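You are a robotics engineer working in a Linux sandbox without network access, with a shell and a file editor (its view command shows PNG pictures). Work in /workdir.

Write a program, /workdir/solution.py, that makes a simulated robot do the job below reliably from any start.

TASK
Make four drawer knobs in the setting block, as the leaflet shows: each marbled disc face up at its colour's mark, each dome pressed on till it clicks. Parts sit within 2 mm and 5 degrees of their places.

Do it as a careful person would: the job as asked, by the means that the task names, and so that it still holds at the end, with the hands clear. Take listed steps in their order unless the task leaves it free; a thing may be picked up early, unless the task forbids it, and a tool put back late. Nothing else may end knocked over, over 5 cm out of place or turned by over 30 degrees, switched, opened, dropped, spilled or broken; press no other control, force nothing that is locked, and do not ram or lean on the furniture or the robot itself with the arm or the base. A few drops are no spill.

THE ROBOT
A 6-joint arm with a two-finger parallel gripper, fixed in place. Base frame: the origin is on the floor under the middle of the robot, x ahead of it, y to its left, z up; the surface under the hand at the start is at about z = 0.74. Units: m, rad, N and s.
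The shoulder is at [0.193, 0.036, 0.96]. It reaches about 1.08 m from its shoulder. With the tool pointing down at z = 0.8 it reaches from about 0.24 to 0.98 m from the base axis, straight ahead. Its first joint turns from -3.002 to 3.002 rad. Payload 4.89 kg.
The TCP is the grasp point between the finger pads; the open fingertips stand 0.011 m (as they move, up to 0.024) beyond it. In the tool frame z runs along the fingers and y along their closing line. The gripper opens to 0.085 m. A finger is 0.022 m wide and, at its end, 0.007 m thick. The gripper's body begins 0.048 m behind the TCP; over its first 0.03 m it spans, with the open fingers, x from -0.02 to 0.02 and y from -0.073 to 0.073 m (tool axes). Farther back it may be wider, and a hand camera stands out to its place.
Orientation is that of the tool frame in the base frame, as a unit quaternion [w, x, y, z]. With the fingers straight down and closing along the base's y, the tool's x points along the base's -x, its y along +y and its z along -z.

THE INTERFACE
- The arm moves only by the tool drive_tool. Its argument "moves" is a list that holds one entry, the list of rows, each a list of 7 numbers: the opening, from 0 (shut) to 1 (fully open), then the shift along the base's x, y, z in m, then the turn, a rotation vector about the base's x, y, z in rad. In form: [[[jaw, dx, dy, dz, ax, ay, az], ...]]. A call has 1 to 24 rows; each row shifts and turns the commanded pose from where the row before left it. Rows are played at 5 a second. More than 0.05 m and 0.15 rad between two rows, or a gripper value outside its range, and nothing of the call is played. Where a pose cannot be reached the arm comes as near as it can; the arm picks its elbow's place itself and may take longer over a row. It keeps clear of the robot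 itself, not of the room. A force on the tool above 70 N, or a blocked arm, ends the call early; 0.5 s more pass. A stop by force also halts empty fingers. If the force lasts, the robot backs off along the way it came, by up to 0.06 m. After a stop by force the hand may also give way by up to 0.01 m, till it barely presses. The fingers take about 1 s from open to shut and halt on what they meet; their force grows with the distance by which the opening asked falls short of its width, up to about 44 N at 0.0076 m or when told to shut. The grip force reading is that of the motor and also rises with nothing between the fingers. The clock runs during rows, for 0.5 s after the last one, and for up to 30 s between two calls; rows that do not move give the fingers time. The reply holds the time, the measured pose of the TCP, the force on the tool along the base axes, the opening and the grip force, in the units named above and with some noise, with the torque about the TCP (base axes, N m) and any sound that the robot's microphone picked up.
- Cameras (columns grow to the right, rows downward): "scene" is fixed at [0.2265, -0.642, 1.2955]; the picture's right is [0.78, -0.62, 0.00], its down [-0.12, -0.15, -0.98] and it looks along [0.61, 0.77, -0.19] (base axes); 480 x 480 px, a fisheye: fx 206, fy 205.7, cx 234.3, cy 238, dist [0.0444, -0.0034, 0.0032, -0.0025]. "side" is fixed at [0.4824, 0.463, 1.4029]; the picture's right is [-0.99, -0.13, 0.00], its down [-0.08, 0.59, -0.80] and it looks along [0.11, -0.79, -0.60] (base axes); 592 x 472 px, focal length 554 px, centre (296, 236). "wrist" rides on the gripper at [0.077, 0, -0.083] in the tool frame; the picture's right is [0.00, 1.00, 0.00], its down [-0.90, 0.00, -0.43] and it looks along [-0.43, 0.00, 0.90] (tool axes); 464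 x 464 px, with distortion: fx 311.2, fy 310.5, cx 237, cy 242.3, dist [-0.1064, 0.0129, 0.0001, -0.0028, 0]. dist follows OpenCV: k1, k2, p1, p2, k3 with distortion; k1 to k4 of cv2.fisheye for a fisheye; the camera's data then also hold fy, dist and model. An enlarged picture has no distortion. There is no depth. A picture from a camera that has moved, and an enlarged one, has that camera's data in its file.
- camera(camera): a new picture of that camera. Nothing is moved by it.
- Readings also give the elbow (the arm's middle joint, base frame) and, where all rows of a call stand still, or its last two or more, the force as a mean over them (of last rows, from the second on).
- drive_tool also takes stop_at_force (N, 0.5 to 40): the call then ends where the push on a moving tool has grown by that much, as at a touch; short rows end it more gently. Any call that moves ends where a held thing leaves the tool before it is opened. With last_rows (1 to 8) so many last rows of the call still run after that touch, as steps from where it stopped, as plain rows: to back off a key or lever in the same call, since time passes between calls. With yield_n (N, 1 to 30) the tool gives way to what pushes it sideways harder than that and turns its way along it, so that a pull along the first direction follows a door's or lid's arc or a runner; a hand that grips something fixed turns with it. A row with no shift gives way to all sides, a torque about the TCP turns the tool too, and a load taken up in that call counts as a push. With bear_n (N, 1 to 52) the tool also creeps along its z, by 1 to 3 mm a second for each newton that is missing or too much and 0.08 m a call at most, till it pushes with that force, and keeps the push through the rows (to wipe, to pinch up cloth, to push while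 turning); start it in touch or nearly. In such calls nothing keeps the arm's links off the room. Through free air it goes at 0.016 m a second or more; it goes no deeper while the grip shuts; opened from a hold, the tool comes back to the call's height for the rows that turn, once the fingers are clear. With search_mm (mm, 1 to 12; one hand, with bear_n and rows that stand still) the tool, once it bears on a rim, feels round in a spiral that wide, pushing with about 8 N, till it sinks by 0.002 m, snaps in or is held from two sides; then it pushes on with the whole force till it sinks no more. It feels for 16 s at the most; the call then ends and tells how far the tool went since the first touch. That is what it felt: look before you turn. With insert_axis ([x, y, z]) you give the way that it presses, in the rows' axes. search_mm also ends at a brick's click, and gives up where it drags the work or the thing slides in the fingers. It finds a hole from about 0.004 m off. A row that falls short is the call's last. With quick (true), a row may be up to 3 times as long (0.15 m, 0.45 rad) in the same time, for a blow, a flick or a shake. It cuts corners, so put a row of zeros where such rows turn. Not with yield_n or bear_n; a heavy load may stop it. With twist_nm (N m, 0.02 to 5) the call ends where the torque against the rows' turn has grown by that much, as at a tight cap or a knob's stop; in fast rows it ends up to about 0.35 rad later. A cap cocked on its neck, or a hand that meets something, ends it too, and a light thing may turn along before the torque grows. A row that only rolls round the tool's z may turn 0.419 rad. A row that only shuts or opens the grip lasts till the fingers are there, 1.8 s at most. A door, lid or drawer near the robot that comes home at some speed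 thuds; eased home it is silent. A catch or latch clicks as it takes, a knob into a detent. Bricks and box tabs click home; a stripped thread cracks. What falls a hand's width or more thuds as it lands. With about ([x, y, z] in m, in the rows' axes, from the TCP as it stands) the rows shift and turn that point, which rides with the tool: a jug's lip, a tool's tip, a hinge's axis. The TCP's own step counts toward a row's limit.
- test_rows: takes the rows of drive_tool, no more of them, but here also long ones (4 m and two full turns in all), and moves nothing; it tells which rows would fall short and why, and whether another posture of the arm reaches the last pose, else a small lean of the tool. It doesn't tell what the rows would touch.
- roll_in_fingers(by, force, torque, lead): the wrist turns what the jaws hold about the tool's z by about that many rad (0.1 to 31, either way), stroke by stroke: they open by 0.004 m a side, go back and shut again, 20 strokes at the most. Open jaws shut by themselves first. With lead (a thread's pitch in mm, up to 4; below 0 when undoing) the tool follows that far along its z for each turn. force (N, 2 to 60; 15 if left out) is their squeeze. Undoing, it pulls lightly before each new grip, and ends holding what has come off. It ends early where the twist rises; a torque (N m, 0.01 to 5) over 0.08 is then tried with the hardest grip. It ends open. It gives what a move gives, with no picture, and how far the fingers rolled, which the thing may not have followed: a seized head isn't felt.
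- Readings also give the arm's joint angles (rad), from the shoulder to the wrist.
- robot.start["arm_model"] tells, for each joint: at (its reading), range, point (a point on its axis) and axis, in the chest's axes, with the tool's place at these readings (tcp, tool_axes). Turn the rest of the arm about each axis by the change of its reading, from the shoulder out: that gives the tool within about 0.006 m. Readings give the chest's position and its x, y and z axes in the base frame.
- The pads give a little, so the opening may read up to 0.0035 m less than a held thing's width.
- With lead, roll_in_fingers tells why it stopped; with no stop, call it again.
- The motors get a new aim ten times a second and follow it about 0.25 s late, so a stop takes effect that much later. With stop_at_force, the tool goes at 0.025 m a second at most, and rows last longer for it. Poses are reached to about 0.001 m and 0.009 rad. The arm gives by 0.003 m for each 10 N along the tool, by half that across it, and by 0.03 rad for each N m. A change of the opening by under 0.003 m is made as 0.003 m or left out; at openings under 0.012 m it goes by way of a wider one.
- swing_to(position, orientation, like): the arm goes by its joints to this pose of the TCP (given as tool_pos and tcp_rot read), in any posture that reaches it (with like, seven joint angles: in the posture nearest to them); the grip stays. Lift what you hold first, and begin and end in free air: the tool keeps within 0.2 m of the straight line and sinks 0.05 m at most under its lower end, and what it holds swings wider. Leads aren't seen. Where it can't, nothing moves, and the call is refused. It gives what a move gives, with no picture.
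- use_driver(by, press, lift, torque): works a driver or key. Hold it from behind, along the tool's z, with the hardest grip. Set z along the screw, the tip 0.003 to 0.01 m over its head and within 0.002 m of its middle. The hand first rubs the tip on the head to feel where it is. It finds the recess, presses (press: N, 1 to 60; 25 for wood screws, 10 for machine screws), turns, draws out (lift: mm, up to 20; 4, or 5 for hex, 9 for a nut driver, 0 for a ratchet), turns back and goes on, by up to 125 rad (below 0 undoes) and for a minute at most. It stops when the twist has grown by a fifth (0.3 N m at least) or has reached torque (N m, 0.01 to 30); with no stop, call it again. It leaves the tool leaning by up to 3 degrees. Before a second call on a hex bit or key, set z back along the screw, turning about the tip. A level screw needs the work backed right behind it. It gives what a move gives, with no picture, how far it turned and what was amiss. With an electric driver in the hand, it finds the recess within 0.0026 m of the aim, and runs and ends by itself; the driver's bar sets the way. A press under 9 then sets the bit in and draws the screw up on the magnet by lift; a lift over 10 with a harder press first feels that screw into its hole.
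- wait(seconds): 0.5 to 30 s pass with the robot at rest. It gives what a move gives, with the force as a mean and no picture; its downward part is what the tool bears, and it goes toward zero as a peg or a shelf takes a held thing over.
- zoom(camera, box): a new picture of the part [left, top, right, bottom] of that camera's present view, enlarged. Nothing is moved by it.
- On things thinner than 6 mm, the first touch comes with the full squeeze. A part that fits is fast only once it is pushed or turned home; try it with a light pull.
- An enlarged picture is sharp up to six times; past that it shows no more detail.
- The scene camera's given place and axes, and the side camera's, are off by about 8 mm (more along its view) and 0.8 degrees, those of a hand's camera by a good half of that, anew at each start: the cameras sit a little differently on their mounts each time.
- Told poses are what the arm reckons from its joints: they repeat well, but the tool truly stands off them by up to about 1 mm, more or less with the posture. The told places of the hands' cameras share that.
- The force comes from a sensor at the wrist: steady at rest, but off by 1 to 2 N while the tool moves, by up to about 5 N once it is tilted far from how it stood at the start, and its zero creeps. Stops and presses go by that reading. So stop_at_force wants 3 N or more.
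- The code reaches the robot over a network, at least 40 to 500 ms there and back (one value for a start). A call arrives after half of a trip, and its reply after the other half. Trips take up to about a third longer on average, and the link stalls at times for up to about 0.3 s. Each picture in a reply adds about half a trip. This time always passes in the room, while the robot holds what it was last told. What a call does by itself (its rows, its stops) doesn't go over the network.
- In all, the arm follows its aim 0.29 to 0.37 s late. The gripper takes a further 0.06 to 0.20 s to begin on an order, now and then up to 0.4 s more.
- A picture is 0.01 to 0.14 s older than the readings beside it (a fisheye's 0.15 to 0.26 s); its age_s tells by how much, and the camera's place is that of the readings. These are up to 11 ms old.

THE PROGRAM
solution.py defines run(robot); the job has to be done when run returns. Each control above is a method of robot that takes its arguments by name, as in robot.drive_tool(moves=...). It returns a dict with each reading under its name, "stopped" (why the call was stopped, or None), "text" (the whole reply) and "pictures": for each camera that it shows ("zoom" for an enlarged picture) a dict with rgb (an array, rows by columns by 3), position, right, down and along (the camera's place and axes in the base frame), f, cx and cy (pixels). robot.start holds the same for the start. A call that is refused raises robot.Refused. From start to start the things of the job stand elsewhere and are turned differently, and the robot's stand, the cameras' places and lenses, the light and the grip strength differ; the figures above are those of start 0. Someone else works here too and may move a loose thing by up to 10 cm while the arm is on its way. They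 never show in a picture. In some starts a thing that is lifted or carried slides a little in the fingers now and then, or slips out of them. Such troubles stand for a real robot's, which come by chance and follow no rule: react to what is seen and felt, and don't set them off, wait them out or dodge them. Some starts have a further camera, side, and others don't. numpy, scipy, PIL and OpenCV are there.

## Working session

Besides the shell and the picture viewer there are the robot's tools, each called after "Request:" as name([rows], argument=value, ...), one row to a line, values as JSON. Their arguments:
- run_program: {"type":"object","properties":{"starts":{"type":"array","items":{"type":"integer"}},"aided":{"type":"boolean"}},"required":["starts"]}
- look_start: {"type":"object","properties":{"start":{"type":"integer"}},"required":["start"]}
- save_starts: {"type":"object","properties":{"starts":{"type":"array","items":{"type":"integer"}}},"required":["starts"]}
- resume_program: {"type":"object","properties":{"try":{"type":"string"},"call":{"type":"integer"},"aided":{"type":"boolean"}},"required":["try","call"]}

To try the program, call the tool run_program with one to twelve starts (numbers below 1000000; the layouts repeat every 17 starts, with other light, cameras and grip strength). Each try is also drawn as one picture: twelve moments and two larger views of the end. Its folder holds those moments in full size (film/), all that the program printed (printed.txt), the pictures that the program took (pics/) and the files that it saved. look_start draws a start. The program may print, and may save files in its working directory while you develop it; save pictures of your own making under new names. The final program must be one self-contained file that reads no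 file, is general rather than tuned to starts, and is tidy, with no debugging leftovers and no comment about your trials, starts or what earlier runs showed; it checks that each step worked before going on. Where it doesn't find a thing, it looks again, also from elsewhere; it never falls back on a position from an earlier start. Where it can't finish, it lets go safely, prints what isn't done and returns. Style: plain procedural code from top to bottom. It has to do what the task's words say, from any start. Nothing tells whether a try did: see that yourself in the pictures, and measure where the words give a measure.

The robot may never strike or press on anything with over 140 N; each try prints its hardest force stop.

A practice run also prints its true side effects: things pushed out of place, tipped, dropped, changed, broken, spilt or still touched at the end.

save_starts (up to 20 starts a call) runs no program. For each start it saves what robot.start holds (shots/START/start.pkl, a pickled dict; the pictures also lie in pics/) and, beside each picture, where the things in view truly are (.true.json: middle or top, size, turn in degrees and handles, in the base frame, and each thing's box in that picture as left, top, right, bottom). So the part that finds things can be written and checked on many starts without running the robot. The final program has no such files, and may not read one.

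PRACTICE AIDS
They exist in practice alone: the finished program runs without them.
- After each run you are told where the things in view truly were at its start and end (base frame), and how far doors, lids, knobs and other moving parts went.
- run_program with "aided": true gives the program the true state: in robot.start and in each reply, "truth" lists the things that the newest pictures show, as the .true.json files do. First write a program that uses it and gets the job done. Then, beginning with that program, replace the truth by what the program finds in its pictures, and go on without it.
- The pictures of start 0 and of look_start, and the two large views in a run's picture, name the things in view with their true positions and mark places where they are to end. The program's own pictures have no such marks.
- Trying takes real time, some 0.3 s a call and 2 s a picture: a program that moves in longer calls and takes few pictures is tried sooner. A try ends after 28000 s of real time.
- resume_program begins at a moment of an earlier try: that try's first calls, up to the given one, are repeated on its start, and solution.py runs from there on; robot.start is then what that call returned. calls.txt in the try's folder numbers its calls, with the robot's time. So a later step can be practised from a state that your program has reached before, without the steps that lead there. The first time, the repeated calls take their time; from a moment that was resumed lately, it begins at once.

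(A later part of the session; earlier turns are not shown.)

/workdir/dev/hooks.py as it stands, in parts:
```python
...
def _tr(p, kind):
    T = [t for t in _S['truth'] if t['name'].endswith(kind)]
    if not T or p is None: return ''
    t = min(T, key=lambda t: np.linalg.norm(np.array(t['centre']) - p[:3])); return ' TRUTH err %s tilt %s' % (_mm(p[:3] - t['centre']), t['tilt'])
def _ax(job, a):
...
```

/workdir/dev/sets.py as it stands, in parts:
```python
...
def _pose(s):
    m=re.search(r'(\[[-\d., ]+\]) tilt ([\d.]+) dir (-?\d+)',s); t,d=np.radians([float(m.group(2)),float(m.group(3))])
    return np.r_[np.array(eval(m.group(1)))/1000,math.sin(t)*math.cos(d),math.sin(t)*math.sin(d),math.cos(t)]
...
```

Request:
run_program(starts=[2,4,6,7,8,9,10,12,13,14,15,16], aided=true)

```text
start 2: the program ran to its end; ended at 964 s after 630 calls; force stops 0; side effects: none; picture: runs/015_start2/film.png
truly, at the start (base frame, m): knob setting block middle [0.52, -0.346, 0.756], turned -43.0 degrees; brass knob blank middle [0.884, -0.051, 0.766], turned -135.0 degrees; teal marbled disc middle [0.743, -0.084, 0.76], turned -135.0 degrees; brass knob blank middle [0.84, -0.095, 0.766], turned -135.0 degrees; purple marbled disc middle [0.825, -0.002, 0.76], turned -85.0 degrees; brass knob blank middle [0.795, -0.14, 0.766], turned -135.0 degrees; pink marbled disc middle [0.702, -0.125, 0.76], turned -35.0 degrees; brass knob blank middle [0.751, -0.184, 0.766], turned -135.0 degrees; gold marbled disc middle [0.784, -0.043, 0.76], turned 15.0 degrees; clear dome middle [0.412, -0.412, 0.757], turned 128.0 degrees; clear dome middle [0.363, -0.477, 0.757], turned -79.0 degrees; clear dome middle [0.488, -0.559, 0.748], turned -152.0 degrees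; clear dome middle [0.307, -0.576, 0.757], turned -142.0 degrees; blanks board middle [0.791, -0.091, 0.75], turned -135.0 degrees
truly, at the end (base frame, m): knob setting block middle [0.52, -0.346, 0.756], turned -43.0 degrees; brass knob blank middle [0.503, -0.319, 0.775], turned -140.0 degrees; teal marbled disc middle [0.458, -0.278, 0.784], turned -147.0 degrees; brass knob blank middle [0.594, -0.404, 0.775], turned -167.0 degrees; purple marbled disc middle [0.504, -0.32, 0.784], turned -131.0 degrees; brass knob blank middle [0.457, -0.277, 0.775], turned -139.0 degrees; pink marbled disc middle [0.549, -0.361, 0.784], turned -60.0 degrees; brass knob blank middle [0.549, -0.361, 0.775], turned -155.0 degrees; gold marbled disc middle [0.594, -0.403, 0.784], turned -61.0 degrees; clear dome middle [0.549, -0.361, 0.795], turned -152.0 degrees; clear dome middle [0.594, -0.404, 0.795], turned -90.0 degrees; clear dome middle [0.503, -0.319, 0.795], turned -125.0 degrees; clear dome middle [0.457, -0.277, 0.795], turned -112.0 degrees; dome board middle [0.367, -0.495, 0.749], turned -137.0 degrees; blanks board middle [0.791, -0.09, 0.75], turned -135.0 degrees; knob leaflet middle [0.861, -0.403, 0.873], turned -125.0 degrees
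All four knobs are made.

start 4: the program ran to its end; ended at 973 s after 644 calls; force stops 0; side effects: none; picture: runs/015_start4/film.png
truly, at the start (base frame, m): knob setting block middle [0.62, -0.307, 0.756], turned -160.0 degrees; brass knob blank middle [0.884, -0.051, 0.766], turned -135.0 degrees; teal marbled disc middle [0.743, -0.084, 0.76], turned -135.0 degrees; brass knob blank middle [0.84, -0.095, 0.766], turned -135.0 degrees; purple marbled disc middle [0.825, -0.002, 0.76], turned -85.0 degrees; brass knob blank middle [0.795, -0.139, 0.766], turned -135.0 degrees; pink marbled disc middle [0.702, -0.125, 0.76], turned -35.0 degrees; brass knob blank middle [0.751, -0.184, 0.766], turned -135.0 degrees; gold marbled disc middle [0.784, -0.043, 0.76], turned 15.0 degrees; clear dome middle [0.317, -0.397, 0.748], turned -95.0 degrees; clear dome middle [0.341, -0.526, 0.757], turned -147.0 degrees; clear dome middle [0.458, -0.517, 0.757], turned 123.0 degrees; clear dome middle [0.36, -0.588, 0.757], turned -84.0 degrees; dome board middle [0.389, -0.498, 0.749], turned -138.0 degrees
truly, at the end (base frame, m): knob setting block middle [0.62, -0.307, 0.756], turned -160.0 degrees; brass knob blank middle [0.535, -0.346, 0.775], turned 175.0 degrees; teal marbled disc middle [0.711, -0.283, 0.784], turned -147.0 degrees; brass knob blank middle [0.652, -0.305, 0.775], turned -155.0 degrees; purple marbled disc middle [0.652, -0.305, 0.784], turned -120.0 degrees; brass knob blank middle [0.594, -0.325, 0.775], turned -155.0 degrees; pink marbled disc middle [0.594, -0.326, 0.784], turned -53.0 degrees; brass knob blank middle [0.71, -0.284, 0.775], turned -135.0 degrees; gold marbled disc middle [0.535, -0.346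, 0.784], turned -17.0 degrees; clear dome middle [0.535, -0.346, 0.795], turned 174.0 degrees; clear dome middle [0.71, -0.284, 0.795], turned -107.0 degrees; clear dome middle [0.652, -0.305, 0.795], turned 153.0 degrees; clear dome middle [0.594, -0.325, 0.795], turned -54.0 degrees; knob leaflet middle [0.824, -0.456, 0.873], turned -123.0 degrees; dome board middle [0.389, -0.498, 0.749], turned -138.0 degrees; blanks board middle [0.791, -0.09, 0.75], turned -135.0 degrees
truly, parts that move: gold bottle lid turns from 0 (shut) to 150 (open) degrees: 0 at the start, 0 to 0 on the way, 0 at the end
All four knobs are made.

start 6: the program ran to its end; ended at 1010 s after 633 calls; force stops 0; side effects: none; picture: runs/015_start6/film.png
truly, at the start (base frame, m): knob setting block middle [0.655, 0.131, 0.756], turned -7.0 degrees; brass knob blank middle [0.712, 0.524, 0.766], turned -88.0 degrees; teal marbled disc middle [0.641, 0.398, 0.76], turned -88.0 degrees; brass knob blank middle [0.715, 0.462, 0.766], turned -88.0 degrees; purple marbled disc middle [0.636, 0.514, 0.76], turned -38.0 degrees; brass knob blank middle [0.717, 0.399, 0.766], turned -88.0 degrees; pink marbled disc middle [0.643, 0.34, 0.76], turned 12.0 degrees; brass knob blank middle [0.72, 0.336, 0.766], turned -88.0 degrees; gold marbled disc middle [0.639, 0.456, 0.76], turned 62.0 degrees; clear dome middle [0.617, -0.083, 0.762], turned 165.0 degrees; clear dome middle [0.633, -0.165, 0.763], turned 160.0 degrees; clear dome middle [0.739, -0.082, 0.756], turned 53.0 degrees; clear dome middle [0.795, -0.177, 0.748], turned -35.0 degrees
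truly, at the end (base frame, m): knob setting block middle [0.655, 0.131, 0.756], turned -7.0 degrees; brass knob blank middle [0.687, 0.135, 0.775], turned -116.0 degrees; teal marbled disc middle [0.564, 0.15, 0.784], turned -106.0 degrees; brass knob blank middle [0.564, 0.15, 0.775], turned -127.0 degrees; purple marbled disc middle [0.626, 0.142, 0.784], turned -68.0 degrees; brass knob blank middle [0.749, 0.127, 0.775], turned -118.0 degrees; pink marbled disc middle [0.687, 0.135, 0.784], turned 3.0 degrees; brass knob blank middle [0.626, 0.142, 0.775], turned -108.0 degrees; gold marbled disc middle [0.749, 0.128, 0.784], turned 41.0 degrees; clear dome middle [0.749, 0.127, 0.795], turned -102.0 degrees; clear dome middle [0.687, 0.135, 0.795], turned -87.0 degrees; clear dome middle [0.564, 0.15, 0.795], turned 36.0 degrees; clear dome middle [0.626, 0.142, 0.795], turned 159.0 degrees; knob leaflet middle [0.92, 0.235, 0.873], turned -94.0 degrees; dome board middle [0.67, -0.108, 0.749], turned -77.0 degrees; blanks board middle [0.678, 0.429, 0.75], turned -88.0 degrees
Trying again: the dome was not gripped as planned.
Trying again: the part slipped from the fingers.
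All four knobs are made.

start 7: the program ran to its end; ended at 975 s after 645 calls; force stops 0; side effects: none; picture: runs/015_start7/film.png
truly, at the start (base frame, m): knob setting block middle [0.506, -0.497, 0.756], turned -140.0 degrees; brass knob blank middle [0.842, -0.286, 0.757], turned 125.0 degrees; teal marbled disc middle [0.673, -0.296, 0.76], turned -135.0 degrees; brass knob blank middle [0.792, -0.337, 0.757], turned -5.0 degrees; purple marbled disc middle [0.754, -0.214, 0.76], turned -85.0 degrees; brass knob blank middle [0.725, -0.351, 0.766], turned -135.0 degrees; pink marbled disc middle [0.632, -0.337, 0.76], turned -35.0 degrees; brass knob blank middle [0.68, -0.396, 0.766], turned -135.0 degrees; gold marbled disc middle [0.713, -0.255, 0.76], turned 15.0 degrees; clear dome middle [0.291, -0.639, 0.757], turned 27.0 degrees; clear dome middle [0.198, -0.658, 0.748], turned -25.0 degrees; clear dome middle [0.313, -0.723, 0.757], turned -40.0 degrees; clear dome middle [0.273, -0.802, 0.757], turned 116.0 degrees; dome board middle [0.322, -0.704, 0.749], turned -127.0 degrees; knob leaflet middle [0.66, -0.708, 0.873], turned -145.0 degrees; blanks board middle [0.72, -0.302, 0.75], turned -135.0 degrees
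truly, at the end (base frame, m): knob setting block middle [0.506, -0.498, 0.756], turned -140.0 degrees; brass knob blank middle [0.488, -0.524, 0.775], turned 105.0 degrees; teal marbled disc middle [0.583, -0.445, 0.784], turned -145.0 degrees; brass knob blank middle [0.536, -0.484, 0.775], turned -25.0 degrees; purple marbled disc middle [0.536, -0.484, 0.784], turned -116.0 degrees; brass knob blank middle [0.44, -0.563, 0.775], turned -164.0 degrees; pink marbled disc middle [0.488, -0.524, 0.784], turned -54.0 degrees; brass knob blank middle [0.583, -0.445, 0.775], turned -145.0 degrees; gold marbled disc middle [0.44, -0.564, 0.784], turned -25.0 degrees; clear dome middle [0.488, -0.524, 0.795], turned 98.0 degrees; clear dome middle [0.44, -0.563, 0.795], turned 70.0 degrees; clear dome middle [0.536, -0.484, 0.795], turned -30.0 degrees; clear dome middle [0.583, -0.445, 0.795], turned 145.0 degrees; knob leaflet middle [0.66, -0.708, 0.873], turned -145.0 degrees; dome board middle [0.322, -0.704, 0.749], turned -127.0 degrees; blanks board middle [0.72, -0.302, 0.75], turned -135.0 degrees
truly, parts that move: gold bottle lid turns from 0 (shut) to 150 (open) degrees: 0 at the start, 0 to 0 on the way, 0 at the end
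All four knobs are made.

start 8: the program ran to its end; ended at 1098 s after 676 calls; force stops 0; side effects: none; picture: runs/015_start8/film.png
truly, at the start (base frame, m): knob setting block middle [0.757, 0.067, 0.756], turned -99.0 degrees; brass knob blank middle [0.874, 0.454, 0.754], turned -162.0 degrees; teal marbled disc middle [0.743, 0.313, 0.76], turned -90.0 degrees; brass knob blank middle [0.819, 0.373, 0.766], turned -90.0 degrees; purple marbled disc middle [0.743, 0.429, 0.76], turned -40.0 degrees; brass knob blank middle [0.819, 0.31, 0.766], turned -90.0 degrees; pink marbled disc middle [0.743, 0.255, 0.76], turned 10.0 degrees; brass knob blank middle [0.819, 0.248, 0.766], turned -90.0 degrees; gold marbled disc middle [0.743, 0.371, 0.76], turned 60.0 degrees; clear dome middle [0.76, -0.124, 0.757], turned -26.0 degrees; clear dome middle [0.783, -0.232, 0.757], turned 87.0 degrees; clear dome middle [0.898, -0.132, 0.748], turned 74.0 degrees; clear dome middle [0.834, -0.297, 0.757], turned 7.0 degrees; blanks board middle [0.781, 0.342, 0.75], turned -90.0 degrees
truly, at the end (base frame, m): knob setting block middle [0.757, 0.067, 0.756], turned -99.0 degrees; brass knob blank middle [0.78, 0.158, 0.775], turned 52.0 degrees; teal marbled disc middle [0.781, 0.158, 0.784], turned -102.0 degrees; brass knob blank middle [0.75, -0.026, 0.775], turned -131.0 degrees; purple marbled disc middle [0.77, 0.097, 0.784], turned -71.0 degrees; brass knob blank middle [0.76, 0.035, 0.775], turned -131.0 degrees; pink marbled disc middle [0.76, 0.035, 0.784], turned -11.0 degrees; brass knob blank middle [0.77, 0.096, 0.775], turned -101.0 degrees; gold marbled disc middle [0.75, -0.026, 0.784], turned 41.0 degrees; clear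 dome middle [0.77, 0.096, 0.795], turned -35.0 degrees; clear dome middle [0.76, 0.035, 0.795], turned 97.0 degrees; clear dome middle [0.78, 0.158, 0.795], turned 45.0 degrees; clear dome middle [0.75, -0.026, 0.795], turned 27.0 degrees; dome board middle [0.78, -0.214, 0.749], turned -86.0 degrees; knob leaflet middle [1.041, 0.158, 0.873], turned -109.0 degrees; blanks board middle [0.781, 0.342, 0.75], turned -90.0 degrees
All four knobs are made.

start 9: the program ran to its end; ended at 1199 s after 687 calls; force stops 0; side effects: none; picture: runs/015_start9/film.png
truly, at the start (base frame, m): knob setting block middle [0.521, -0.348, 0.756], turned -149.0 degrees; brass knob blank middle [0.851, -0.137, 0.757], turned -33.0 degrees; teal marbled disc middle [0.673, -0.155, 0.76], turned -135.0 degrees; brass knob blank middle [0.769, -0.166, 0.766], turned -135.0 degrees; purple marbled disc middle [0.755, -0.073, 0.76], turned -85.0 degrees; brass knob blank middle [0.725, -0.21, 0.766], turned -135.0 degrees; pink marbled disc middle [0.632, -0.196, 0.76], turned -35.0 degrees; brass knob blank middle [0.68, -0.254, 0.766], turned -135.0 degrees; gold marbled disc middle [0.714, -0.114, 0.76], turned 15.0 degrees; clear dome middle [0.299, -0.53, 0.757], turned -86.0 degrees; clear dome middle [0.295, -0.64, 0.757], turned 153.0 degrees; clear dome middle [0.475, -0.58, 0.748], turned -167.0 degrees; clear dome middle [0.358, -0.615, 0.757], turned 62.0 degrees; blanks board middle [0.72, -0.161, 0.75], turned -135.0 degrees
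truly, at the end (base frame, m): knob setting block middle [0.521, -0.348, 0.756], turned -149.0 degrees; brass knob blank middle [0.606, -0.307, 0.775], turned -51.0 degrees; teal marbled disc middle [0.605, -0.307, 0.784], turned -142.0 degrees; brass knob blank middle [0.446, -0.403, 0.775], turned 165.0 degrees; purple marbled disc middle [0.552, -0.339, 0.784], turned -108.0 degrees; brass knob blank middle [0.499, -0.371, 0.775], turned -149.0 degrees; pink marbled disc middle [0.499, -0.371, 0.784], turned -58.0 degrees; brass knob blank middle [0.552, -0.339, 0.775], turned -159.0 degrees; gold marbled disc middle [0.446, -0.404, 0.784], turned -26.0 degrees; clear dome middle [0.552, -0.339, 0.795], turned -31.0 degrees; clear dome middle [0.606, -0.307, 0.795], turned -120.0 degrees; clear dome middle [0.446, -0.403, 0.795], turned -75.0 degrees; clear dome middle [0.499, -0.371, 0.795], turned 142.0 degrees; dome board middle [0.317, -0.577, 0.749], turned -130.0 degrees; knob leaflet middle [0.786, -0.461, 0.873], turned -139.0 degrees; blanks board middle [0.72, -0.161, 0.75], turned -135.0 degrees
Trying again: the part slipped from the fingers.
Trying again: the dome was not gripped as planned.
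All four knobs are made.

start 10: the program ran to its end; ended at 804 s after 559 calls; force stops 0; side effects: none; picture: runs/015_start10/film.png
truly, at the start (base frame, m): knob setting block middle [0.616, -0.258, 0.756], turned -53.0 degrees; brass knob blank middle [0.881, -0.047, 0.766], turned -133.0 degrees; teal marbled disc middle [0.742, -0.084, 0.76], turned -133.0 degrees; brass knob blank middle [0.838, -0.092, 0.766], turned -133.0 degrees; purple marbled disc middle [0.821, 0.0, 0.76], turned -83.0 degrees; brass knob blank middle [0.795, -0.138, 0.766], turned -133.0 degrees; pink marbled disc middle [0.702, -0.126, 0.76], turned -33.0 degrees; brass knob blank middle [0.722, -0.22, 0.754], turned 73.0 degrees; gold marbled disc middle [0.782, -0.042, 0.76], turned 17.0 degrees; clear dome middle [0.445, -0.37, 0.757], turned -9.0 degrees; clear dome middle [0.438, -0.44, 0.757], turned -122.0 degrees; clear dome middle [0.505, -0.45, 0.757], turned 8.0 degrees; clear dome middle [0.458, -0.541, 0.754], turned 31.0 degrees; blanks board middle [0.789, -0.089, 0.75], turned -133.0 degrees
truly, at the end (base frame, m): knob setting block middle [0.616, -0.258, 0.756], turned -53.0 degrees; brass knob blank middle [0.641, -0.279, 0.775], turned -163.0 degrees; teal marbled disc middle [0.568, -0.179, 0.784], turned -143.0 degrees; brass knob blank middle [0.679, -0.328, 0.775], turned -163.0 degrees; purple marbled disc middle [0.605, -0.229, 0.784], turned -117.0 degrees; brass knob blank middle [0.567, -0.179, 0.775], turned -154.0 degrees; pink marbled disc middle [0.642, -0.278, 0.784], turned -29.0 degrees; brass knob blank middle [0.604, -0.229, 0.775], turned -7.0 degrees; gold marbled disc middle [0.679, -0.328, 0.784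], turned 8.0 degrees; clear dome middle [0.679, -0.328, 0.795], turned 10.0 degrees; clear dome middle [0.604, -0.229, 0.795], turned -102.0 degrees; clear dome middle [0.641, -0.279, 0.795], turned -21.0 degrees; clear dome middle [0.567, -0.179, 0.795], turned 41.0 degrees; knob leaflet middle [0.81, -0.438, 0.873], turned -134.0 degrees; blanks board middle [0.789, -0.089, 0.75], turned -133.0 degrees; dome board middle [0.406, -0.485, 0.749], turned -131.0 degrees
All four knobs are made.

start 12: the program ran to its end; ended at 956 s after 658 calls; force stops 0; side effects: none; picture: runs/015_start12/film.png
truly, at the start (base frame, m): knob setting block middle [0.592, -0.341, 0.756], turned -132.0 degrees; brass knob blank middle [0.931, -0.129, 0.757], turned -78.0 degrees; teal marbled disc middle [0.743, -0.155, 0.76], turned -135.0 degrees; brass knob blank middle [0.84, -0.166, 0.766], turned -135.0 degrees; purple marbled disc middle [0.825, -0.073, 0.76], turned -85.0 degrees; brass knob blank middle [0.795, -0.21, 0.766], turned -135.0 degrees; pink marbled disc middle [0.702, -0.196, 0.76], turned -35.0 degrees; brass knob blank middle [0.76, -0.3, 0.757], turned -57.0 degrees; gold marbled disc middle [0.784, -0.114, 0.76], turned 15.0 degrees; clear dome middle [0.329, -0.457, 0.753], turned -103.0 degrees; clear dome middle [0.258, -0.6, 0.753], turned -60.0 degrees; clear dome middle [0.419, -0.516, 0.764], turned 17.0 degrees; clear dome middle [0.372, -0.575, 0.757], turned 100.0 degrees; blanks board middle [0.791, -0.161, 0.75], turned -135.0 degrees
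truly, at the end (base frame, m): knob setting block middle [0.592, -0.341, 0.756], turned -132.0 degrees; brass knob blank middle [0.619, -0.323, 0.775], turned -98.0 degrees; teal marbled disc middle [0.66, -0.278, 0.784], turned -156.0 degrees; brass knob blank middle [0.66, -0.278, 0.775], turned 164.0 degrees; purple marbled disc middle [0.619, -0.323, 0.784], turned -103.0 degrees; brass knob blank middle [0.535, -0.415, 0.775], turned -165.0 degrees; pink marbled disc middle [0.576, -0.369, 0.784], turned -59.0 degrees; brass knob blank middle [0.577, -0.369, 0.775], turned -57.0 degrees; gold marbled disc middle [0.535, -0.414, 0.784], turned -16.0 degrees; clear dome middle [0.619, -0.323, 0.795], turned -110.0 degrees; clear dome middle [0.535, -0.415, 0.795], turned -73.0 degrees; clear dome middle [0.66, -0.278, 0.795], turned -27.0 degrees; clear dome middle [0.577, -0.369, 0.795], turned 110.0 degrees; dome board middle [0.375, -0.55, 0.749], turned -118.0 degrees; knob leaflet middle [0.735, -0.598, 0.873], turned -122.0 degrees; blanks board middle [0.791, -0.161, 0.75], turned -135.0 degrees
Trying again: the part slipped from the fingers.
Trying again: the part slipped from the fingers.
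All four knobs are made.

start 13: the program ran to its end; ended at 901 s after 603 calls; force stops 0; side effects: none; picture: runs/015_start13/film.png
truly, at the start (base frame, m): knob setting block middle [0.582, -0.285, 0.756], turned -135.0 degrees; brass knob blank middle [0.877, -0.057, 0.766], turned -135.0 degrees; teal marbled disc middle [0.736, -0.09, 0.76], turned -135.0 degrees; brass knob blank middle [0.832, -0.101, 0.766], turned -135.0 degrees; purple marbled disc middle [0.818, -0.008, 0.76], turned -85.0 degrees; brass knob blank middle [0.814, -0.176, 0.757], turned -174.0 degrees; pink marbled disc middle [0.695, -0.131, 0.76], turned -35.0 degrees; brass knob blank middle [0.744, -0.19, 0.766], turned -135.0 degrees; gold marbled disc middle [0.777, -0.049, 0.76], turned 15.0 degrees; clear dome middle [0.418, -0.426, 0.766], turned -132.0 degrees; clear dome middle [0.378, -0.497, 0.763], turned 86.0 degrees; clear dome middle [0.484, -0.441, 0.757], turned -131.0 degrees; clear dome middle [0.475, -0.5, 0.762], turned 162.0 degrees; dome board middle [0.407, -0.496, 0.749], turned -132.0 degrees; knob leaflet middle [0.738, -0.523, 0.873], turned -120.0 degrees
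truly, at the end (base frame, m): knob setting block middle [0.582, -0.285, 0.756], turned -135.0 degrees; brass knob blank middle [0.522, -0.356, 0.775], turned -175.0 degrees; teal marbled disc middle [0.653, -0.225, 0.784], turned -146.0 degrees; brass knob blank middle [0.566, -0.313, 0.775], turned -154.0 degrees; purple marbled disc middle [0.61, -0.269, 0.784], turned -119.0 degrees; brass knob blank middle [0.654, -0.225, 0.775], turned -161.0 degrees; pink marbled disc middle [0.566, -0.313, 0.784], turned -53.0 degrees; brass knob blank middle [0.61, -0.269, 0.775], turned -145.0 degrees; gold marbled disc middle [0.522, -0.356, 0.784], turned -23.0 degrees; clear dome middle [0.654, -0.225, 0.795], turned -103.0 degrees; clear dome middle [0.566, -0.313, 0.795], turned 63.0 degrees; clear dome middle [0.61, -0.269, 0.795], turned -101.0 degrees; clear dome middle [0.522, -0.356, 0.795], turned -153.0 degrees; dome board middle [0.407, -0.496, 0.749], turned -132.0 degrees; knob leaflet middle [0.738, -0.523, 0.873], turned -120.0 degrees; blanks board middle [0.783, -0.096, 0.75], turned -135.0 degrees
All four knobs are made.

start 14: the program ran to its end; ended at 890 s after 595 calls; force stops 0; side effects: none; picture: runs/015_start14/film.png
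truly, at the start (base frame, m): knob setting block middle [0.57, -0.364, 0.756], turned -80.0 degrees; brass knob blank middle [0.884, -0.122, 0.766], turned -135.0 degrees; teal marbled disc middle [0.743, -0.155, 0.76], turned -135.0 degrees; brass knob blank middle [0.84, -0.166, 0.766], turned -135.0 degrees; purple marbled disc middle [0.825, -0.073, 0.76], turned -85.0 degrees; brass knob blank middle [0.795, -0.21, 0.766], turned -135.0 degrees; pink marbled disc middle [0.702, -0.196, 0.76], turned -35.0 degrees; brass knob blank middle [0.726, -0.286, 0.754], turned 8.0 degrees; gold marbled disc middle [0.784, -0.114, 0.76], turned 15.0 degrees; clear dome middle [0.377, -0.506, 0.757], turned -142.0 degrees; clear dome middle [0.303, -0.583, 0.757], turned 33.0 degrees; clear dome middle [0.498, -0.552, 0.753], turned 139.0 degrees; clear dome middle [0.397, -0.589, 0.766], turned -136.0 degrees; blanks board middle [0.791, -0.161, 0.75], turned -135.0 degrees
truly, at the end (base frame, m): knob setting block middle [0.57, -0.365, 0.756], turned -80.0 degrees; brass knob blank middle [0.572, -0.333, 0.775], turned -164.0 degrees; teal marbled disc middle [0.561, -0.271, 0.784], turned -141.0 degrees; brass knob blank middle [0.594, -0.455, 0.775], turned -174.0 degrees; purple marbled disc middle [0.572, -0.333, 0.784], turned -112.0 degrees; brass knob blank middle [0.583, -0.394, 0.775], turned -154.0 degrees; pink marbled disc middle [0.583, -0.394, 0.784], turned -38.0 degrees; brass knob blank middle [0.562, -0.272, 0.775], turned -1.0 degrees; gold marbled disc middle [0.594, -0.455, 0.784], turned -17.0 degrees; clear dome middle [0.562, -0.272, 0.795], turned -91.0 degrees; clear dome middle [0.583, -0.394, 0.795], turned 62.0 degrees; clear dome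 middle [0.572, -0.333, 0.795], turned 135.0 degrees; clear dome middle [0.594, -0.455, 0.795], turned -117.0 degrees; knob leaflet middle [0.776, -0.562, 0.873], turned -145.0 degrees; dome board middle [0.392, -0.541, 0.749], turned -136.0 degrees; blanks board middle [0.791, -0.161, 0.75], turned -135.0 degrees
All four knobs are made.

start 15: the program ran to its end; ended at 1052 s after 627 calls; force stops 0; side effects: none; picture: runs/015_start15/film.png
truly, at the start (base frame, m): knob setting block middle [0.566, -0.363, 0.756], turned -130.0 degrees; brass knob blank middle [0.913, -0.079, 0.754], turned -160.0 degrees; teal marbled disc middle [0.743, -0.155, 0.76], turned -135.0 degrees; brass knob blank middle [0.84, -0.166, 0.766], turned -135.0 degrees; purple marbled disc middle [0.825, -0.073, 0.76], turned -85.0 degrees; brass knob blank middle [0.795, -0.21, 0.766], turned -135.0 degrees; pink marbled disc middle [0.702, -0.196, 0.76], turned -35.0 degrees; brass knob blank middle [0.751, -0.255, 0.766], turned -135.0 degrees; gold marbled disc middle [0.784, -0.114, 0.76], turned 15.0 degrees; clear dome middle [0.337, -0.465, 0.753], turned -130.0 degrees; clear dome middle [0.281, -0.588, 0.757], turned 42.0 degrees; clear dome middle [0.483, -0.561, 0.754], turned 83.0 degrees; clear dome middle [0.309, -0.629, 0.757], turned -53.0 degrees; dome board middle [0.36, -0.552, 0.749], turned -146.0 degrees; gold bottle lid middle [-0.006, -0.703, 0.778], turned to 0.0 degrees (shut 0.0, open 150.0); gold bottle cap middle [-0.013, -0.71, 0.778], turned -43.0 degrees
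truly, at the end (base frame, m): knob setting block middle [0.566, -0.362, 0.756], turned -129.0 degrees; brass knob blank middle [0.632, -0.296, 0.775], turned 130.0 degrees; teal marbled disc middle [0.631, -0.296, 0.784], turned -141.0 degrees; brass knob blank middle [0.553, -0.392, 0.775], turned -164.0 degrees; purple marbled disc middle [0.592, -0.344, 0.784], turned -129.0 degrees; brass knob blank middle [0.514, -0.439, 0.775], turned 176.0 degrees; pink marbled disc middle [0.553, -0.391, 0.784], turned -45.0 degrees; brass knob blank middle [0.592, -0.344, 0.775], turned -154.0 degrees; gold marbled disc middle [0.514, -0.44, 0.784], turned -27.0 degrees; clear dome middle [0.553, -0.392, 0.795], turned -126.0 degrees; clear dome middle [0.592, -0.344, 0.795], turned 72.0 degrees; clear dome middle [0.514, -0.439, 0.795], turned 83.0 degrees; dome board middle [0.36, -0.552, 0.749], turned -146.0 degrees; knob leaflet middle [0.744, -0.571, 0.873], turned -126.0 degrees; blanks board middle [0.791, -0.161, 0.75], turned -135.0 degrees; clean stir stick middle [0.314, -0.824, 0.839], turned 126.0 degrees
truly, parts that move: gold bottle lid turns from 0 (shut) to 150 (open) degrees: 0 at the start, 0 to 0 on the way, 0 at the end; berry bottle lid turns from 0 (shut) to 150 (open) degrees: 0 at the start, 0 to 0 on the way, 0 at the end
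Trying again: the part slipped from the fingers.
All four knobs are made.

start 16: the program ran to its end; ended at 1083 s after 683 calls; force stops 0; side effects: none; picture: runs/015_start16/film.png
truly, at the start (base frame, m): knob setting block middle [0.559, 0.204, 0.756], turned -16.0 degrees; brass knob blank middle [0.607, 0.579, 0.766], turned -89.0 degrees; teal marbled disc middle [0.533, 0.455, 0.76], turned -89.0 degrees; brass knob blank middle [0.608, 0.517, 0.766], turned -89.0 degrees; purple marbled disc middle [0.531, 0.571, 0.76], turned -39.0 degrees; brass knob blank middle [0.636, 0.455, 0.766], turned 109.0 degrees; pink marbled disc middle [0.534, 0.397, 0.76], turned 11.0 degrees; brass knob blank middle [0.61, 0.391, 0.766], turned -89.0 degrees; gold marbled disc middle [0.532, 0.513, 0.76], turned 61.0 degrees; clear dome middle [0.429, 0.019, 0.748], turned -150.0 degrees; clear dome middle [0.394, -0.101, 0.748], turned 88.0 degrees; clear dome middle [0.583, 0.0, 0.763], turned 3.0 degrees; clear dome middle [0.542, -0.087, 0.757], turned 94.0 degrees; blanks board middle [0.57, 0.485, 0.75], turned -89.0 degrees
truly, at the end (base frame, m): knob setting block middle [0.559, 0.204, 0.756], turned -16.0 degrees; brass knob blank middle [0.591, 0.204, 0.775], turned -118.0 degrees; teal marbled disc middle [0.472, 0.237, 0.784], turned -91.0 degrees; brass knob blank middle [0.651, 0.187, 0.775], turned -119.0 degrees; purple marbled disc middle [0.531, 0.221, 0.784], turned -68.0 degrees; brass knob blank middle [0.472, 0.238, 0.775], turned 90.0 degrees; pink marbled disc middle [0.591, 0.204, 0.784], turned -2.0 degrees; brass knob blank middle [0.531, 0.221, 0.775], turned -98.0 degrees; gold marbled disc middle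 [0.651, 0.186, 0.784], turned 80.0 degrees; clear dome middle [0.651, 0.187, 0.795], turned -73.0 degrees; clear dome middle [0.591, 0.204, 0.795], turned 55.0 degrees; clear dome middle [0.531, 0.221, 0.795], turned 83.0 degrees; clear dome middle [0.472, 0.238, 0.795], turned 134.0 degrees; blanks board middle [0.57, 0.485, 0.75], turned -89.0 degrees; knob leaflet middle [0.829, 0.255, 0.873], turned -84.0 degrees; dome board middle [0.534, -0.069, 0.749], turned -106.0 degrees
truly, parts that move: gold bottle lid turns from 0 (shut) to 150 (open) degrees: 0 at the start, 0 to 0 on the way, 0 at the end; berry bottle lid turns from 0 (shut) to 150 (open) degrees: 0 at the start, 0 to 0 on the way, 0 at the end
Trying again: the part slipped from the fingers.
All four knobs are made.
```

```bash
cd /workdir; cp -r src /tmp/src_015; grep -n "DONE\|SETBACK\|snap\|click\|thud" runs/015_start15/log.txt | cut -c1-170
```

```text
38:c74  fit_one DONE ('blank', 3) t=114.5 8.5s
65:c110  fit_one DONE ('blank', 2) t=178.2 8.5s
92:c148  fit_one DONE ('blank', 1) t=241.5 8.4s
145:c222  fit_one DONE ('blank', 0) t=386.0 19.9s
173:c258    SETBACK in seat the part slipped from the fingers
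180:c266  fit_one DONE ('disc', 0) t=455.5 0.5s
213:c315  fit_one DONE ('disc', 2) t=532.1 6.9s
246:c358  fit_one DONE ('disc', 1) t=604.5 7.3s
279:c410  fit_one DONE ('disc', 3) t=686.6 7.3s
310:c465    drv [632.9, -297.0, 826.8] [-3.63, 3.39, 32.3] gap 0.0  snap
311:c466  fit_one DONE ('dome', 0) t=782.5 7.6s
342:c519    drv [592.9, -344.6, 826.9] [-2.29, 2.2, 28.54] gap 0.0  snap
343:c520  fit_one DONE ('dome', 1) t=876.2 7.5s
374:c573    drv [553.8, -392.9, 826.9] [-0.87, 1.14, 19.17] gap 0.0  snap
375:c574  fit_one DONE ('dome', 2) t=964.4 7.3s
406:c625    drv [514.3, -441.2, 827.1] [-0.87, 1.34, 24.13] gap 0.0  snap
407:c626  fit_one DONE ('dome', 3) t=1050.5 6.6s
```

View /workdir/runs/015_start15/film.png

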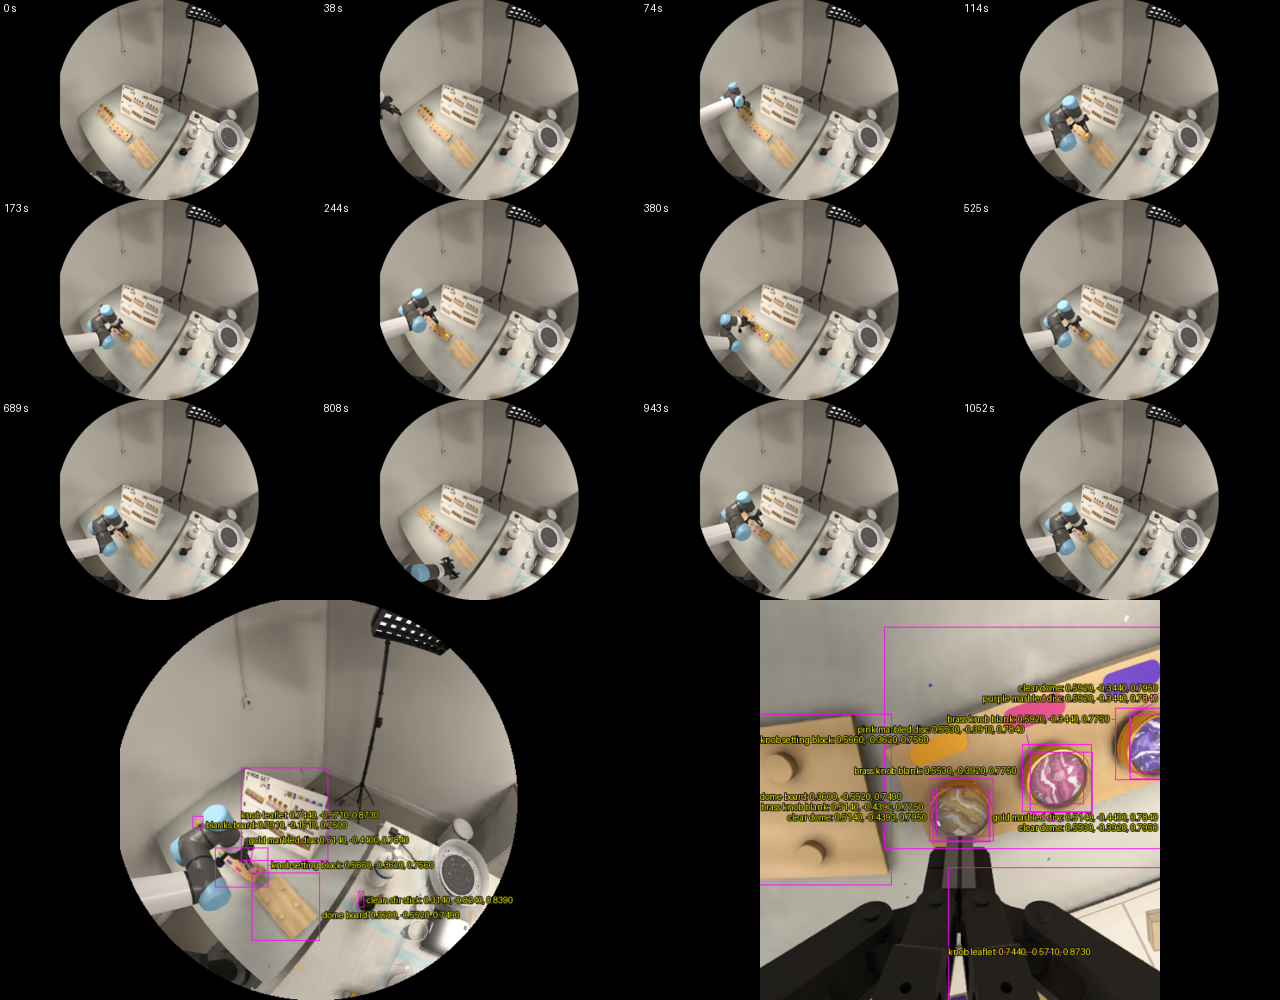

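```bash
cd /workdir; for s in 6 9 12 15 16; do echo "== $s"; grep -B7 -A7 "SETBACK" runs/015_start$s/log.txt | grep -v "trim\|reach_for>\|spot_parts\|fit_level\|look_over>" | sed -E 's/ [0-9.]+s$//; s/  +/ /g; s/TRUTH err/T/; s/, /,/g' | cut -c1-170; done
```

```text
== 6
c432 shows_bare_table True [475.9,278.5,739.8]
c434 reach_for [783.6,-170.5,767.7] turn -17 lean [ -0. -38.] grip [1.4,0.0,23.6] tilt 37.5 dir 0 seatable False
c435 fit_part [92] dome [794.4,-177.2,748.1] tilt 180.0 dir 0 0.96 T [-0.6,-0.2,0.1] tilt 180 hover 0.0
c437 drv [782.6,-170.7,785.3] [1.5,1.8,1.9] gap 0.0424 
c438 drv [782.6,-170.3,767.2] [1.9,2.1,2.5] gap 0.0424 
c443 SETBACK in pick_up the dome was not gripped as planned
c444 fit_one> dome
c451 look_over 867,-219,752 | 633,-164,763 | 752,-327,760
c457 fit_part [95,96] dome [868.8,-219.9,747.6] tilt 178.1 dir 3 0.95 T [-0.2,0.1,-0.4] tilt 180 hover -0.7
c460 fit_part [95,96,97] dome [868.8,-219.8,747.6] tilt 178.5 dir -1 0.96 T [-0.2,0.2,-0.4] tilt 180 hover -0.6
c460 fit_part [95,96,97] dome [868.8,-219.8,751.6] tilt 1.6 dir -180 0.92 T [-0.2,0.2,3.6] tilt 180 hover 3.1
--
c470 set_gap gap 0.0333 z 767.6 F [1.7 1.8 1.8]
c471 pick_up gap 0.0333
c471 put_down> 
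c472 fit_part [99] dome [1.0,-0.0,23.7] tilt 37.5 dir 0 0.84
c472 fit_part [99] dome [1.0,-0.0,23.7] tilt 37.4 dir 0 0.84
c472 look_at_grip False turn -5 lean [ 0. -37.] T [-1.2,0.5,-0.8] tilt 180 est tilt 179.7
c474 drv [797.9,-20.1,839.4] [1.3,0.3,0.2] gap 0.0 stopped in row 15: the held thing left the tool; the commanded pose is now the measured one 
c474 SETBACK in travel the part slipped from the fingers
c475 fit_one> dome
c482 look_over 739,-27,749 | 797,146,763 | 790,95,770
c488 fit_part [102,103] dome [739.0,-27.0,748.5] tilt 0.8 dir -123 0.78 T [0.0,0.0,0.5] tilt 0 hover 0.2
c491 fit_part [102,103,104] dome [739.1,-26.9,748.4] tilt 1.3 dir 8 0.74 T [0.1,0.1,0.4] tilt 0 hover -0.0
c491 fit_part [102,103,104] dome [739.1,-26.9,744.2] tilt 178.9 dir 19 0.69 T [0.1,0.1,-3.8] tilt 0 hover -4.0
== 9
c273 fit_part [58] disc [0.8,-0.4,21.5] tilt 180.0 dir 0 0.77
c273 fit_part [58] disc [0.4,-0.3,22.6] tilt 178.9 dir 180 0.95
c273 look_at_grip True turn -15 lean [ 0. -0.] T [-0.9,1.0,-0.1] tilt 0 est tilt 0.7
c274 fit_part [59] blank [551.8,-338.2,773.7] tilt 0.0 dir 0 0.95 T [-0.2,0.8,-1.3] tilt 0 hover -33.5
c276 drv [552.2,-337.9,818.4] [-0.1,-1.2,0.8] gap 0.0324 
c280 drv [552.1,-337.8,818.3] [1.1,-0.7,0.8] gap 0.0 stopped in row 1: the held thing left the tool; the commanded pose is now the measured one 
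c280 SETBACK in lower_into the part slipped from the fingers
c281 fit_one> disc
c284 fit_part [60] blank [550.8,-339.1,773.7] tilt 0.0 dir 0 0.96 T [-1.2,-0.1,-1.3] tilt 0 hover -33.5
c286 drv [550.8,-339.6,814.6] [0.5,-1.0,0.6] gap 0.0 
c287 drv [550.8,-339.3,809.5] [0.8,-1.3,1.6] gap 0.0 stopped in row 8: touch 
c287 touch -0.1
c288 face_of purple 0.87 marb 1.65
c288 fit_one DONE ('disc',1) t=490.5
--
c405 shows_bare_table True [444.6,-214.6,739.4]
c407 reach_for [466.0,-569.9,767.4] turn 5 lean [ 0. -38.] grip [1.4,0.0,23.6] tilt 37.5 dir 0 seatable False
c408 fit_part [83] dome [474.3,-579.5,747.7] tilt 180.0 dir 0 0.92 T [-0.7,0.5,-0.3] tilt 180 hover 0.0
c410 drv [466.4,-569.8,785.6] [1.1,1.0,3.8] gap 0.042 
c411 drv [465.6,-569.6,767.3] [1.8,1.3,3.8] gap 0.042 
c416 SETBACK in pick_up the dome was not gripped as planned
c417 fit_one> dome
c424 look_over 422,-645,753 | 358,-614,759 | 295,-642,755
c430 fit_part [86,87] dome [422.2,-645.4,747.9] tilt 178.8 dir -37 0.84 T [-0.8,0.6,-0.1] tilt 180 hover 0.1
c433 fit_part [86,87,88] dome [422.3,-645.4,747.8] tilt 178.8 dir -46 0.86 T [-0.7,0.6,-0.2] tilt 180 hover 0.0
c433 fit_part [86,87,88] dome [422.4,-645.4,751.8] tilt 1.6 dir 121 0.77 T [-0.6,0.6,3.8] tilt 180 hover 3.6
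== 12
c86 fit_part [23] blank [839.9,-166.0,765.7] tilt 0.0 dir 0 0.97 T [-0.1,0.0,-0.3] tilt 0 hover -12.3
c88 drv [840.1,-165.9,808.3] [-0.3,-0.7,0.3] gap 0.0469 
c89 drv [840.2,-165.9,790.4] [-0.2,-0.4,0.6] gap 0.0469 
c93 set_gap gap 0.0388 z 790.4 F [ 0.1 -0.5 0.4]
c94 pick_up gap 0.0388
c96 drv [632.7,-418.6,831.8] [-0.2,-0.5,0.2] gap 0.0 stopped in row 22: the held thing left the tool; the commanded pose is now the measured one 
c96 SETBACK in travel the part slipped from the fingers
c97 fit_one> blank
c104 look_over 644,-394,755 | 761,-298,756
c110 fit_part [26,27] blank [643.4,-394.2,754.4] tilt 59.2 dir -168 0.85 T [0.4,-0.2,0.4] tilt 59 hover -1.3
c110 inspect ('[643.4,-394.2,755.7] tilt 59.2 dir -168',0)
--
c113 fit_part [28] blank [642.5,-395.0,755.7] tilt 59.2 dir -168 0.93 T [-0.5,-1.0,1.7] tilt 59 hover -0.0
c115 drv [629.5,-413.4,796.9] [-0.9,-0.5,0.8] gap 0.0473 
c116 drv [630.3,-406.0,780.6] [-0.9,-0.3,0.8] gap 0.0473 
c117 set_gap gap 0.0384 z 780.6 F [-1. -0.7 0.9]
c118 pick_up gap 0.0384
c120 drv [630.2,-405.7,875.7] [-0.9,0.0,0.9] gap 0.0 stopped in row 5: the held thing left the tool; the commanded pose is now the measured one 
c120 SETBACK in travel the part slipped from the fingers
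c121 fit_one> blank
c128 look_over 760,-298,757 | 667,-383,748
c134 fit_part [31,32] blank [759.7,-299.9,756.9] tilt 0.3 dir 120 0.96 T [-0.3,0.1,-0.1] tilt 0 hover -0.1
c134 inspect ('[759.7,-299.9,757.0] tilt 0.0 dir 0',2)
== 15
c250 look_at_grip False turn -12 lean [0. 0.] T [-0.1,-0.3,0.6] tilt 1 est tilt 0.1
c251 fit_part [59] blank [630.8,-296.0,774.4] tilt 0.0 dir 0 0.96 T [-0.2,0.0,-0.6] tilt 0 hover -33.5
c253 drv [631.6,-296.1,818.4] [0.6,0.1,0.0] gap 0.0328 
c257 drv [630.5,-296.8,814.8] [0.3,-0.2,0.4] gap 0.0328 stopped in row 6: touch 
c257 lower_into True got 0.6 of 0.7 off [-0.5,-0.4]
c258 drv [631.0,-296.4,814.5] [0.8,-0.4,-0.1] gap 0.0 stopped in row 1: the held thing left the tool; the commanded pose is now the measured one 
c258 SETBACK in seat the part slipped from the fingers
c259 fit_one> disc
c262 fit_part [60] blank [631.7,-295.6,774.4] tilt 0.0 dir 0 0.98 T [0.7,-0.6,-0.6] tilt 0 hover -33.5
c264 drv [632.2,-295.5,815.5] [0.4,-0.2,0.3] gap 0.0 
c265 drv [631.9,-295.8,809.9] [-0.1,-0.1,0.6] gap 0.0 stopped in row 8: touch 
c265 touch -0.5
c266 face_of teal 0.86 marb 2.07
c266 fit_one DONE ('disc',0) t=455.5
== 16
c245 fit_part [57] disc [530.8,570.7,759.8] tilt 0.0 dir 0 0.93 T [-0.2,-0.3,-0.2] tilt 0 hover 0.0
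c247 drv [531.2,570.8,799.8] [0.6,-0.5,0.2] gap 0.0408 
c248 drv [530.9,571.0,781.8] [0.2,-0.2,0.6] gap 0.0408 
c252 set_gap gap 0.0324 z 781.9 F [ 0.3 -0.5 0.6]
c253 pick_up gap 0.0324
c255 drv [533.7,220.6,836.6] [0.5,-0.3,0.2] gap 0.0 stopped in row 24: the held thing left the tool; the commanded pose is now the measured one 
c255 SETBACK in travel the part slipped from the fingers
c256 fit_one> disc
c259 fit_part [58] blank [530.9,220.6,774.1] tilt 0.0 dir 0 0.98 T [-0.1,-0.4,-0.9] tilt 0 hover -33.5
c261 drv [531.2,220.7,814.9] [-0.1,-0.3,0.4] gap 0.0 
c262 drv [531.5,220.5,809.8] [0.0,-0.3,1.1] gap 0.0 stopped in row 7: touch 
c262 touch -0.2
c263 face_of purple 0.86 marb 1.74
c263 fit_one DONE ('disc',1) t=402.7
```

```bash
cd /workdir && cat > /tmp/t.py <<'E'
exec(open('dev/sets.py').read())
for f in sorted(glob.glob('runs/015*/log.txt')):
    L=open(f).read().split('\n'); out=[]
    for i,l in enumerate(L):
        if 'pick_up gap' in l: gap=l.split()[3]
        if 'look_at_grip' in l and ' disc ' in L[i-1]:
            a,b=[_pose(x.split(' disc ')[1]) for x in L[i-2:i]]; sa,sb=[x.split()[-2] for x in L[i-2:i]]
            out.append('%s z%.1f d%+.1f %s/%s'%(gap[3:],a[2]*1000,(b-a)[2]*1000,sa[1:],sb[1:]))
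    print(f.split('start')[1][:2],' | '.join(out))
E
python /tmp/t.py; echo; for s in 2 4 6 7 8 9 10 12 13 14 15 16; do echo -n "$s: touch "; grep " touch -\?[0-9]" runs/015_start$s/log.txt | awk '{printf "%s ",$3}'; echo -n " | bear "; grep -c "since the first" runs/015_start$s/log.txt | tr '\n' ' '; echo -n "sweep "; grep -c sweep_rim runs/015_start$s/log.txt| tr '\n' ' '; echo -n "slid "; grep -c "look_at_grip True" runs/015_start$s/log.txt| tr '\n' ' '; echo -n "inspNone "; grep -c "inspect None" runs/015_start$s/log.txt| tr '\n' ' '; echo -n "again "; grep -c "find_block_again" runs/015_start$s/log.txt| tr '\n' ' '; echo -n "oor "; grep -c "out of reach" runs/015_start$s/log.txt| tr '\n' ' '; echo -n "puts "; grep -c "put_down>" runs/015_start$s/log.txt| tr '\n' ' '; grep snap runs/015_start$s/log.txt | sed -E 's/.*, ([0-9.]+)\] gap.*/\1/' | tr '\n' ' '; echo; done
```

```text
10 331 z22.0 d-0.4 .95/.97 | 327 z22.2 d-0.1 .95/.96 | 331 z22.2 d-0.1 .93/.95 | 327 z21.7 d-0.8 .94/.93
12 333 z21.9 d-0.4 .93/.96 | 326 z21.9 d-0.5 .91/.94 | 333 z22.3 d-1.4 .95/.96 | 323 z21.6 d+0.0 .93/.94
13 332 z22.5 d-0.9 .96/.96 | 328 z22.3 d-1.0 .95/.95 | 328 z22.1 d-0.3 .93/.95 | 332 z22.3 d-1.3 .92/.93
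14 329 z22.3 d-0.6 .95/.96 | 332 z22.2 d-0.4 .95/.95 | 325 z22.3 d-0.7 .94/.94 | 329 z21.5 d-0.2 .92/.94
15 328 z22.2 d+2.7 .92/.78 | 328 z22.0 d+0.5 .85/.94 | 328 z21.7 d+3.0 .93/.85 | 325 z21.7 d+0.1 .92/.94
16 328 z22.2 d-0.7 .95/.96 | 332 z21.7 d-2.9 .76/.92 | 328 z22.1 d-0.5 .94/.93
2/ 329 z21.6 d-0.1 .96/.97 | 329 z21.2 d+5.3 .88/.89 | 329 z22.2 d-1.4 .93/.95 | 329 z22.0 d-0.1 .94/.95
4/ 333 z21.7 d-1.0 .92/.93 | 329 z21.9 d-0.3 .89/.94 | 325 z22.2 d-0.5 .93/.94 | 329 z22.3 d+3.2 .95/.86
6/ 329 z22.0 d+2.6 .96/.78 | 333 z21.8 d+0.0 .92/.93 | 333 z21.6 d-0.2 .94/.95 | 333 z21.6 d+0.1 .92/.94
7/ 326 z21.3 d+0.7 .79/.96 | 326 z21.6 d-0.3 .94/.94 | 326 z22.1 d-0.6 .93/.93 | 333 z21.9 d-0.5 .96/.96
8/ 328 z22.2 d-0.7 .94/.95 | 331 z21.8 d+4.0 .90/.81 | 331 z21.6 d-0.3 .93/.94 | 328 z21.9 d-0.1 .90/.93
9/ 327 z22.3 d-1.8 .93/.96 | 333 z21.5 d+1.1 .77/.95 | 327 z22.0 d-0.7 .93/.93 | 327 z21.8 d-0.2 .92/.93

2: touch -0.1 -0.2 0.0 -0.1 1.8 2.1 1.8 1.9  | bear 0 sweep 0 slid 2 inspNone 0 again 0 oor 0 puts 2 34.56 39.24 22.36 27.54 
4: touch -0.0 -0.0 0.1 -0.0 1.9 2.1 2.0 2.2  | bear 0 sweep 0 slid 0 inspNone 0 again 0 oor 0 puts 2 18.22 29.85 29.1 33.56 
6: touch -0.3 -0.5 -0.5 -0.6 1.4 1.6 1.5 1.5  | bear 0 sweep 0 slid 0 inspNone 0 again 0 oor 0 puts 1 26.63 35.06 37.2 19.64 
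7: touch -0.7 -0.9 -0.7 -0.8 1.3 1.2 1.3 1.4  | bear 0 sweep 0 slid 1 inspNone 0 again 0 oor 0 puts 2 31.03 34.1 31.8 28.2 
8: touch -0.5 -0.4 -0.5 -0.5 1.4 1.5 1.4 1.6  | bear 0 sweep 0 slid 0 inspNone 0 again 0 oor 0 puts 3 19.09 31.41 34.97 28.93 
9: touch -0.4 -0.1 -0.1 -0.2 1.6 1.8 1.7 1.6  | bear 1 sweep 0 slid 2 inspNone 0 again 0 oor 0 puts 2 36.26 20.83 26.17 32.23 
10: touch -0.1 -0.4 -0.2 -0.1 1.8 1.7 1.7 1.9  | bear 0 sweep 0 slid 1 inspNone 0 again 0 oor 0 puts 0 22.79 16.2 16.54 23.28 
12: touch -0.3 -0.3 -0.5 -0.4 1.6 1.6 1.4 1.6  | bear 0 sweep 0 slid 0 inspNone 1 again 0 oor 0 puts 0 25.69 23.97 37.27 20.77 
13: touch -0.2 -0.2 -0.3 -0.2 1.7 1.8 1.7 1.8  | bear 1 sweep 0 slid 0 inspNone 0 again 0 oor 0 puts 0 33.29 26.33 30.52 38.35 
14: touch -0.1 -0.2 -0.2 -0.0 1.7 1.7 1.9 1.9  | bear 1 sweep 0 slid 0 inspNone 0 again 0 oor 0 puts 0 35.77 20.53 24.9 22.43 
15: touch -0.5 -0.7 -0.7 -0.4 1.3 1.6 1.5 1.3  | bear 1 sweep 0 slid 2 inspNone 1 again 0 oor 0 puts 1 32.3 28.54 19.17 24.13 
16: touch -0.4 -0.2 -0.4 -0.3 1.5 1.6 1.5 1.5  | bear 0 sweep 0 slid 1 inspNone 0 again 0 oor 0 puts 4 32.6 27.3 25.18 20.0 
```

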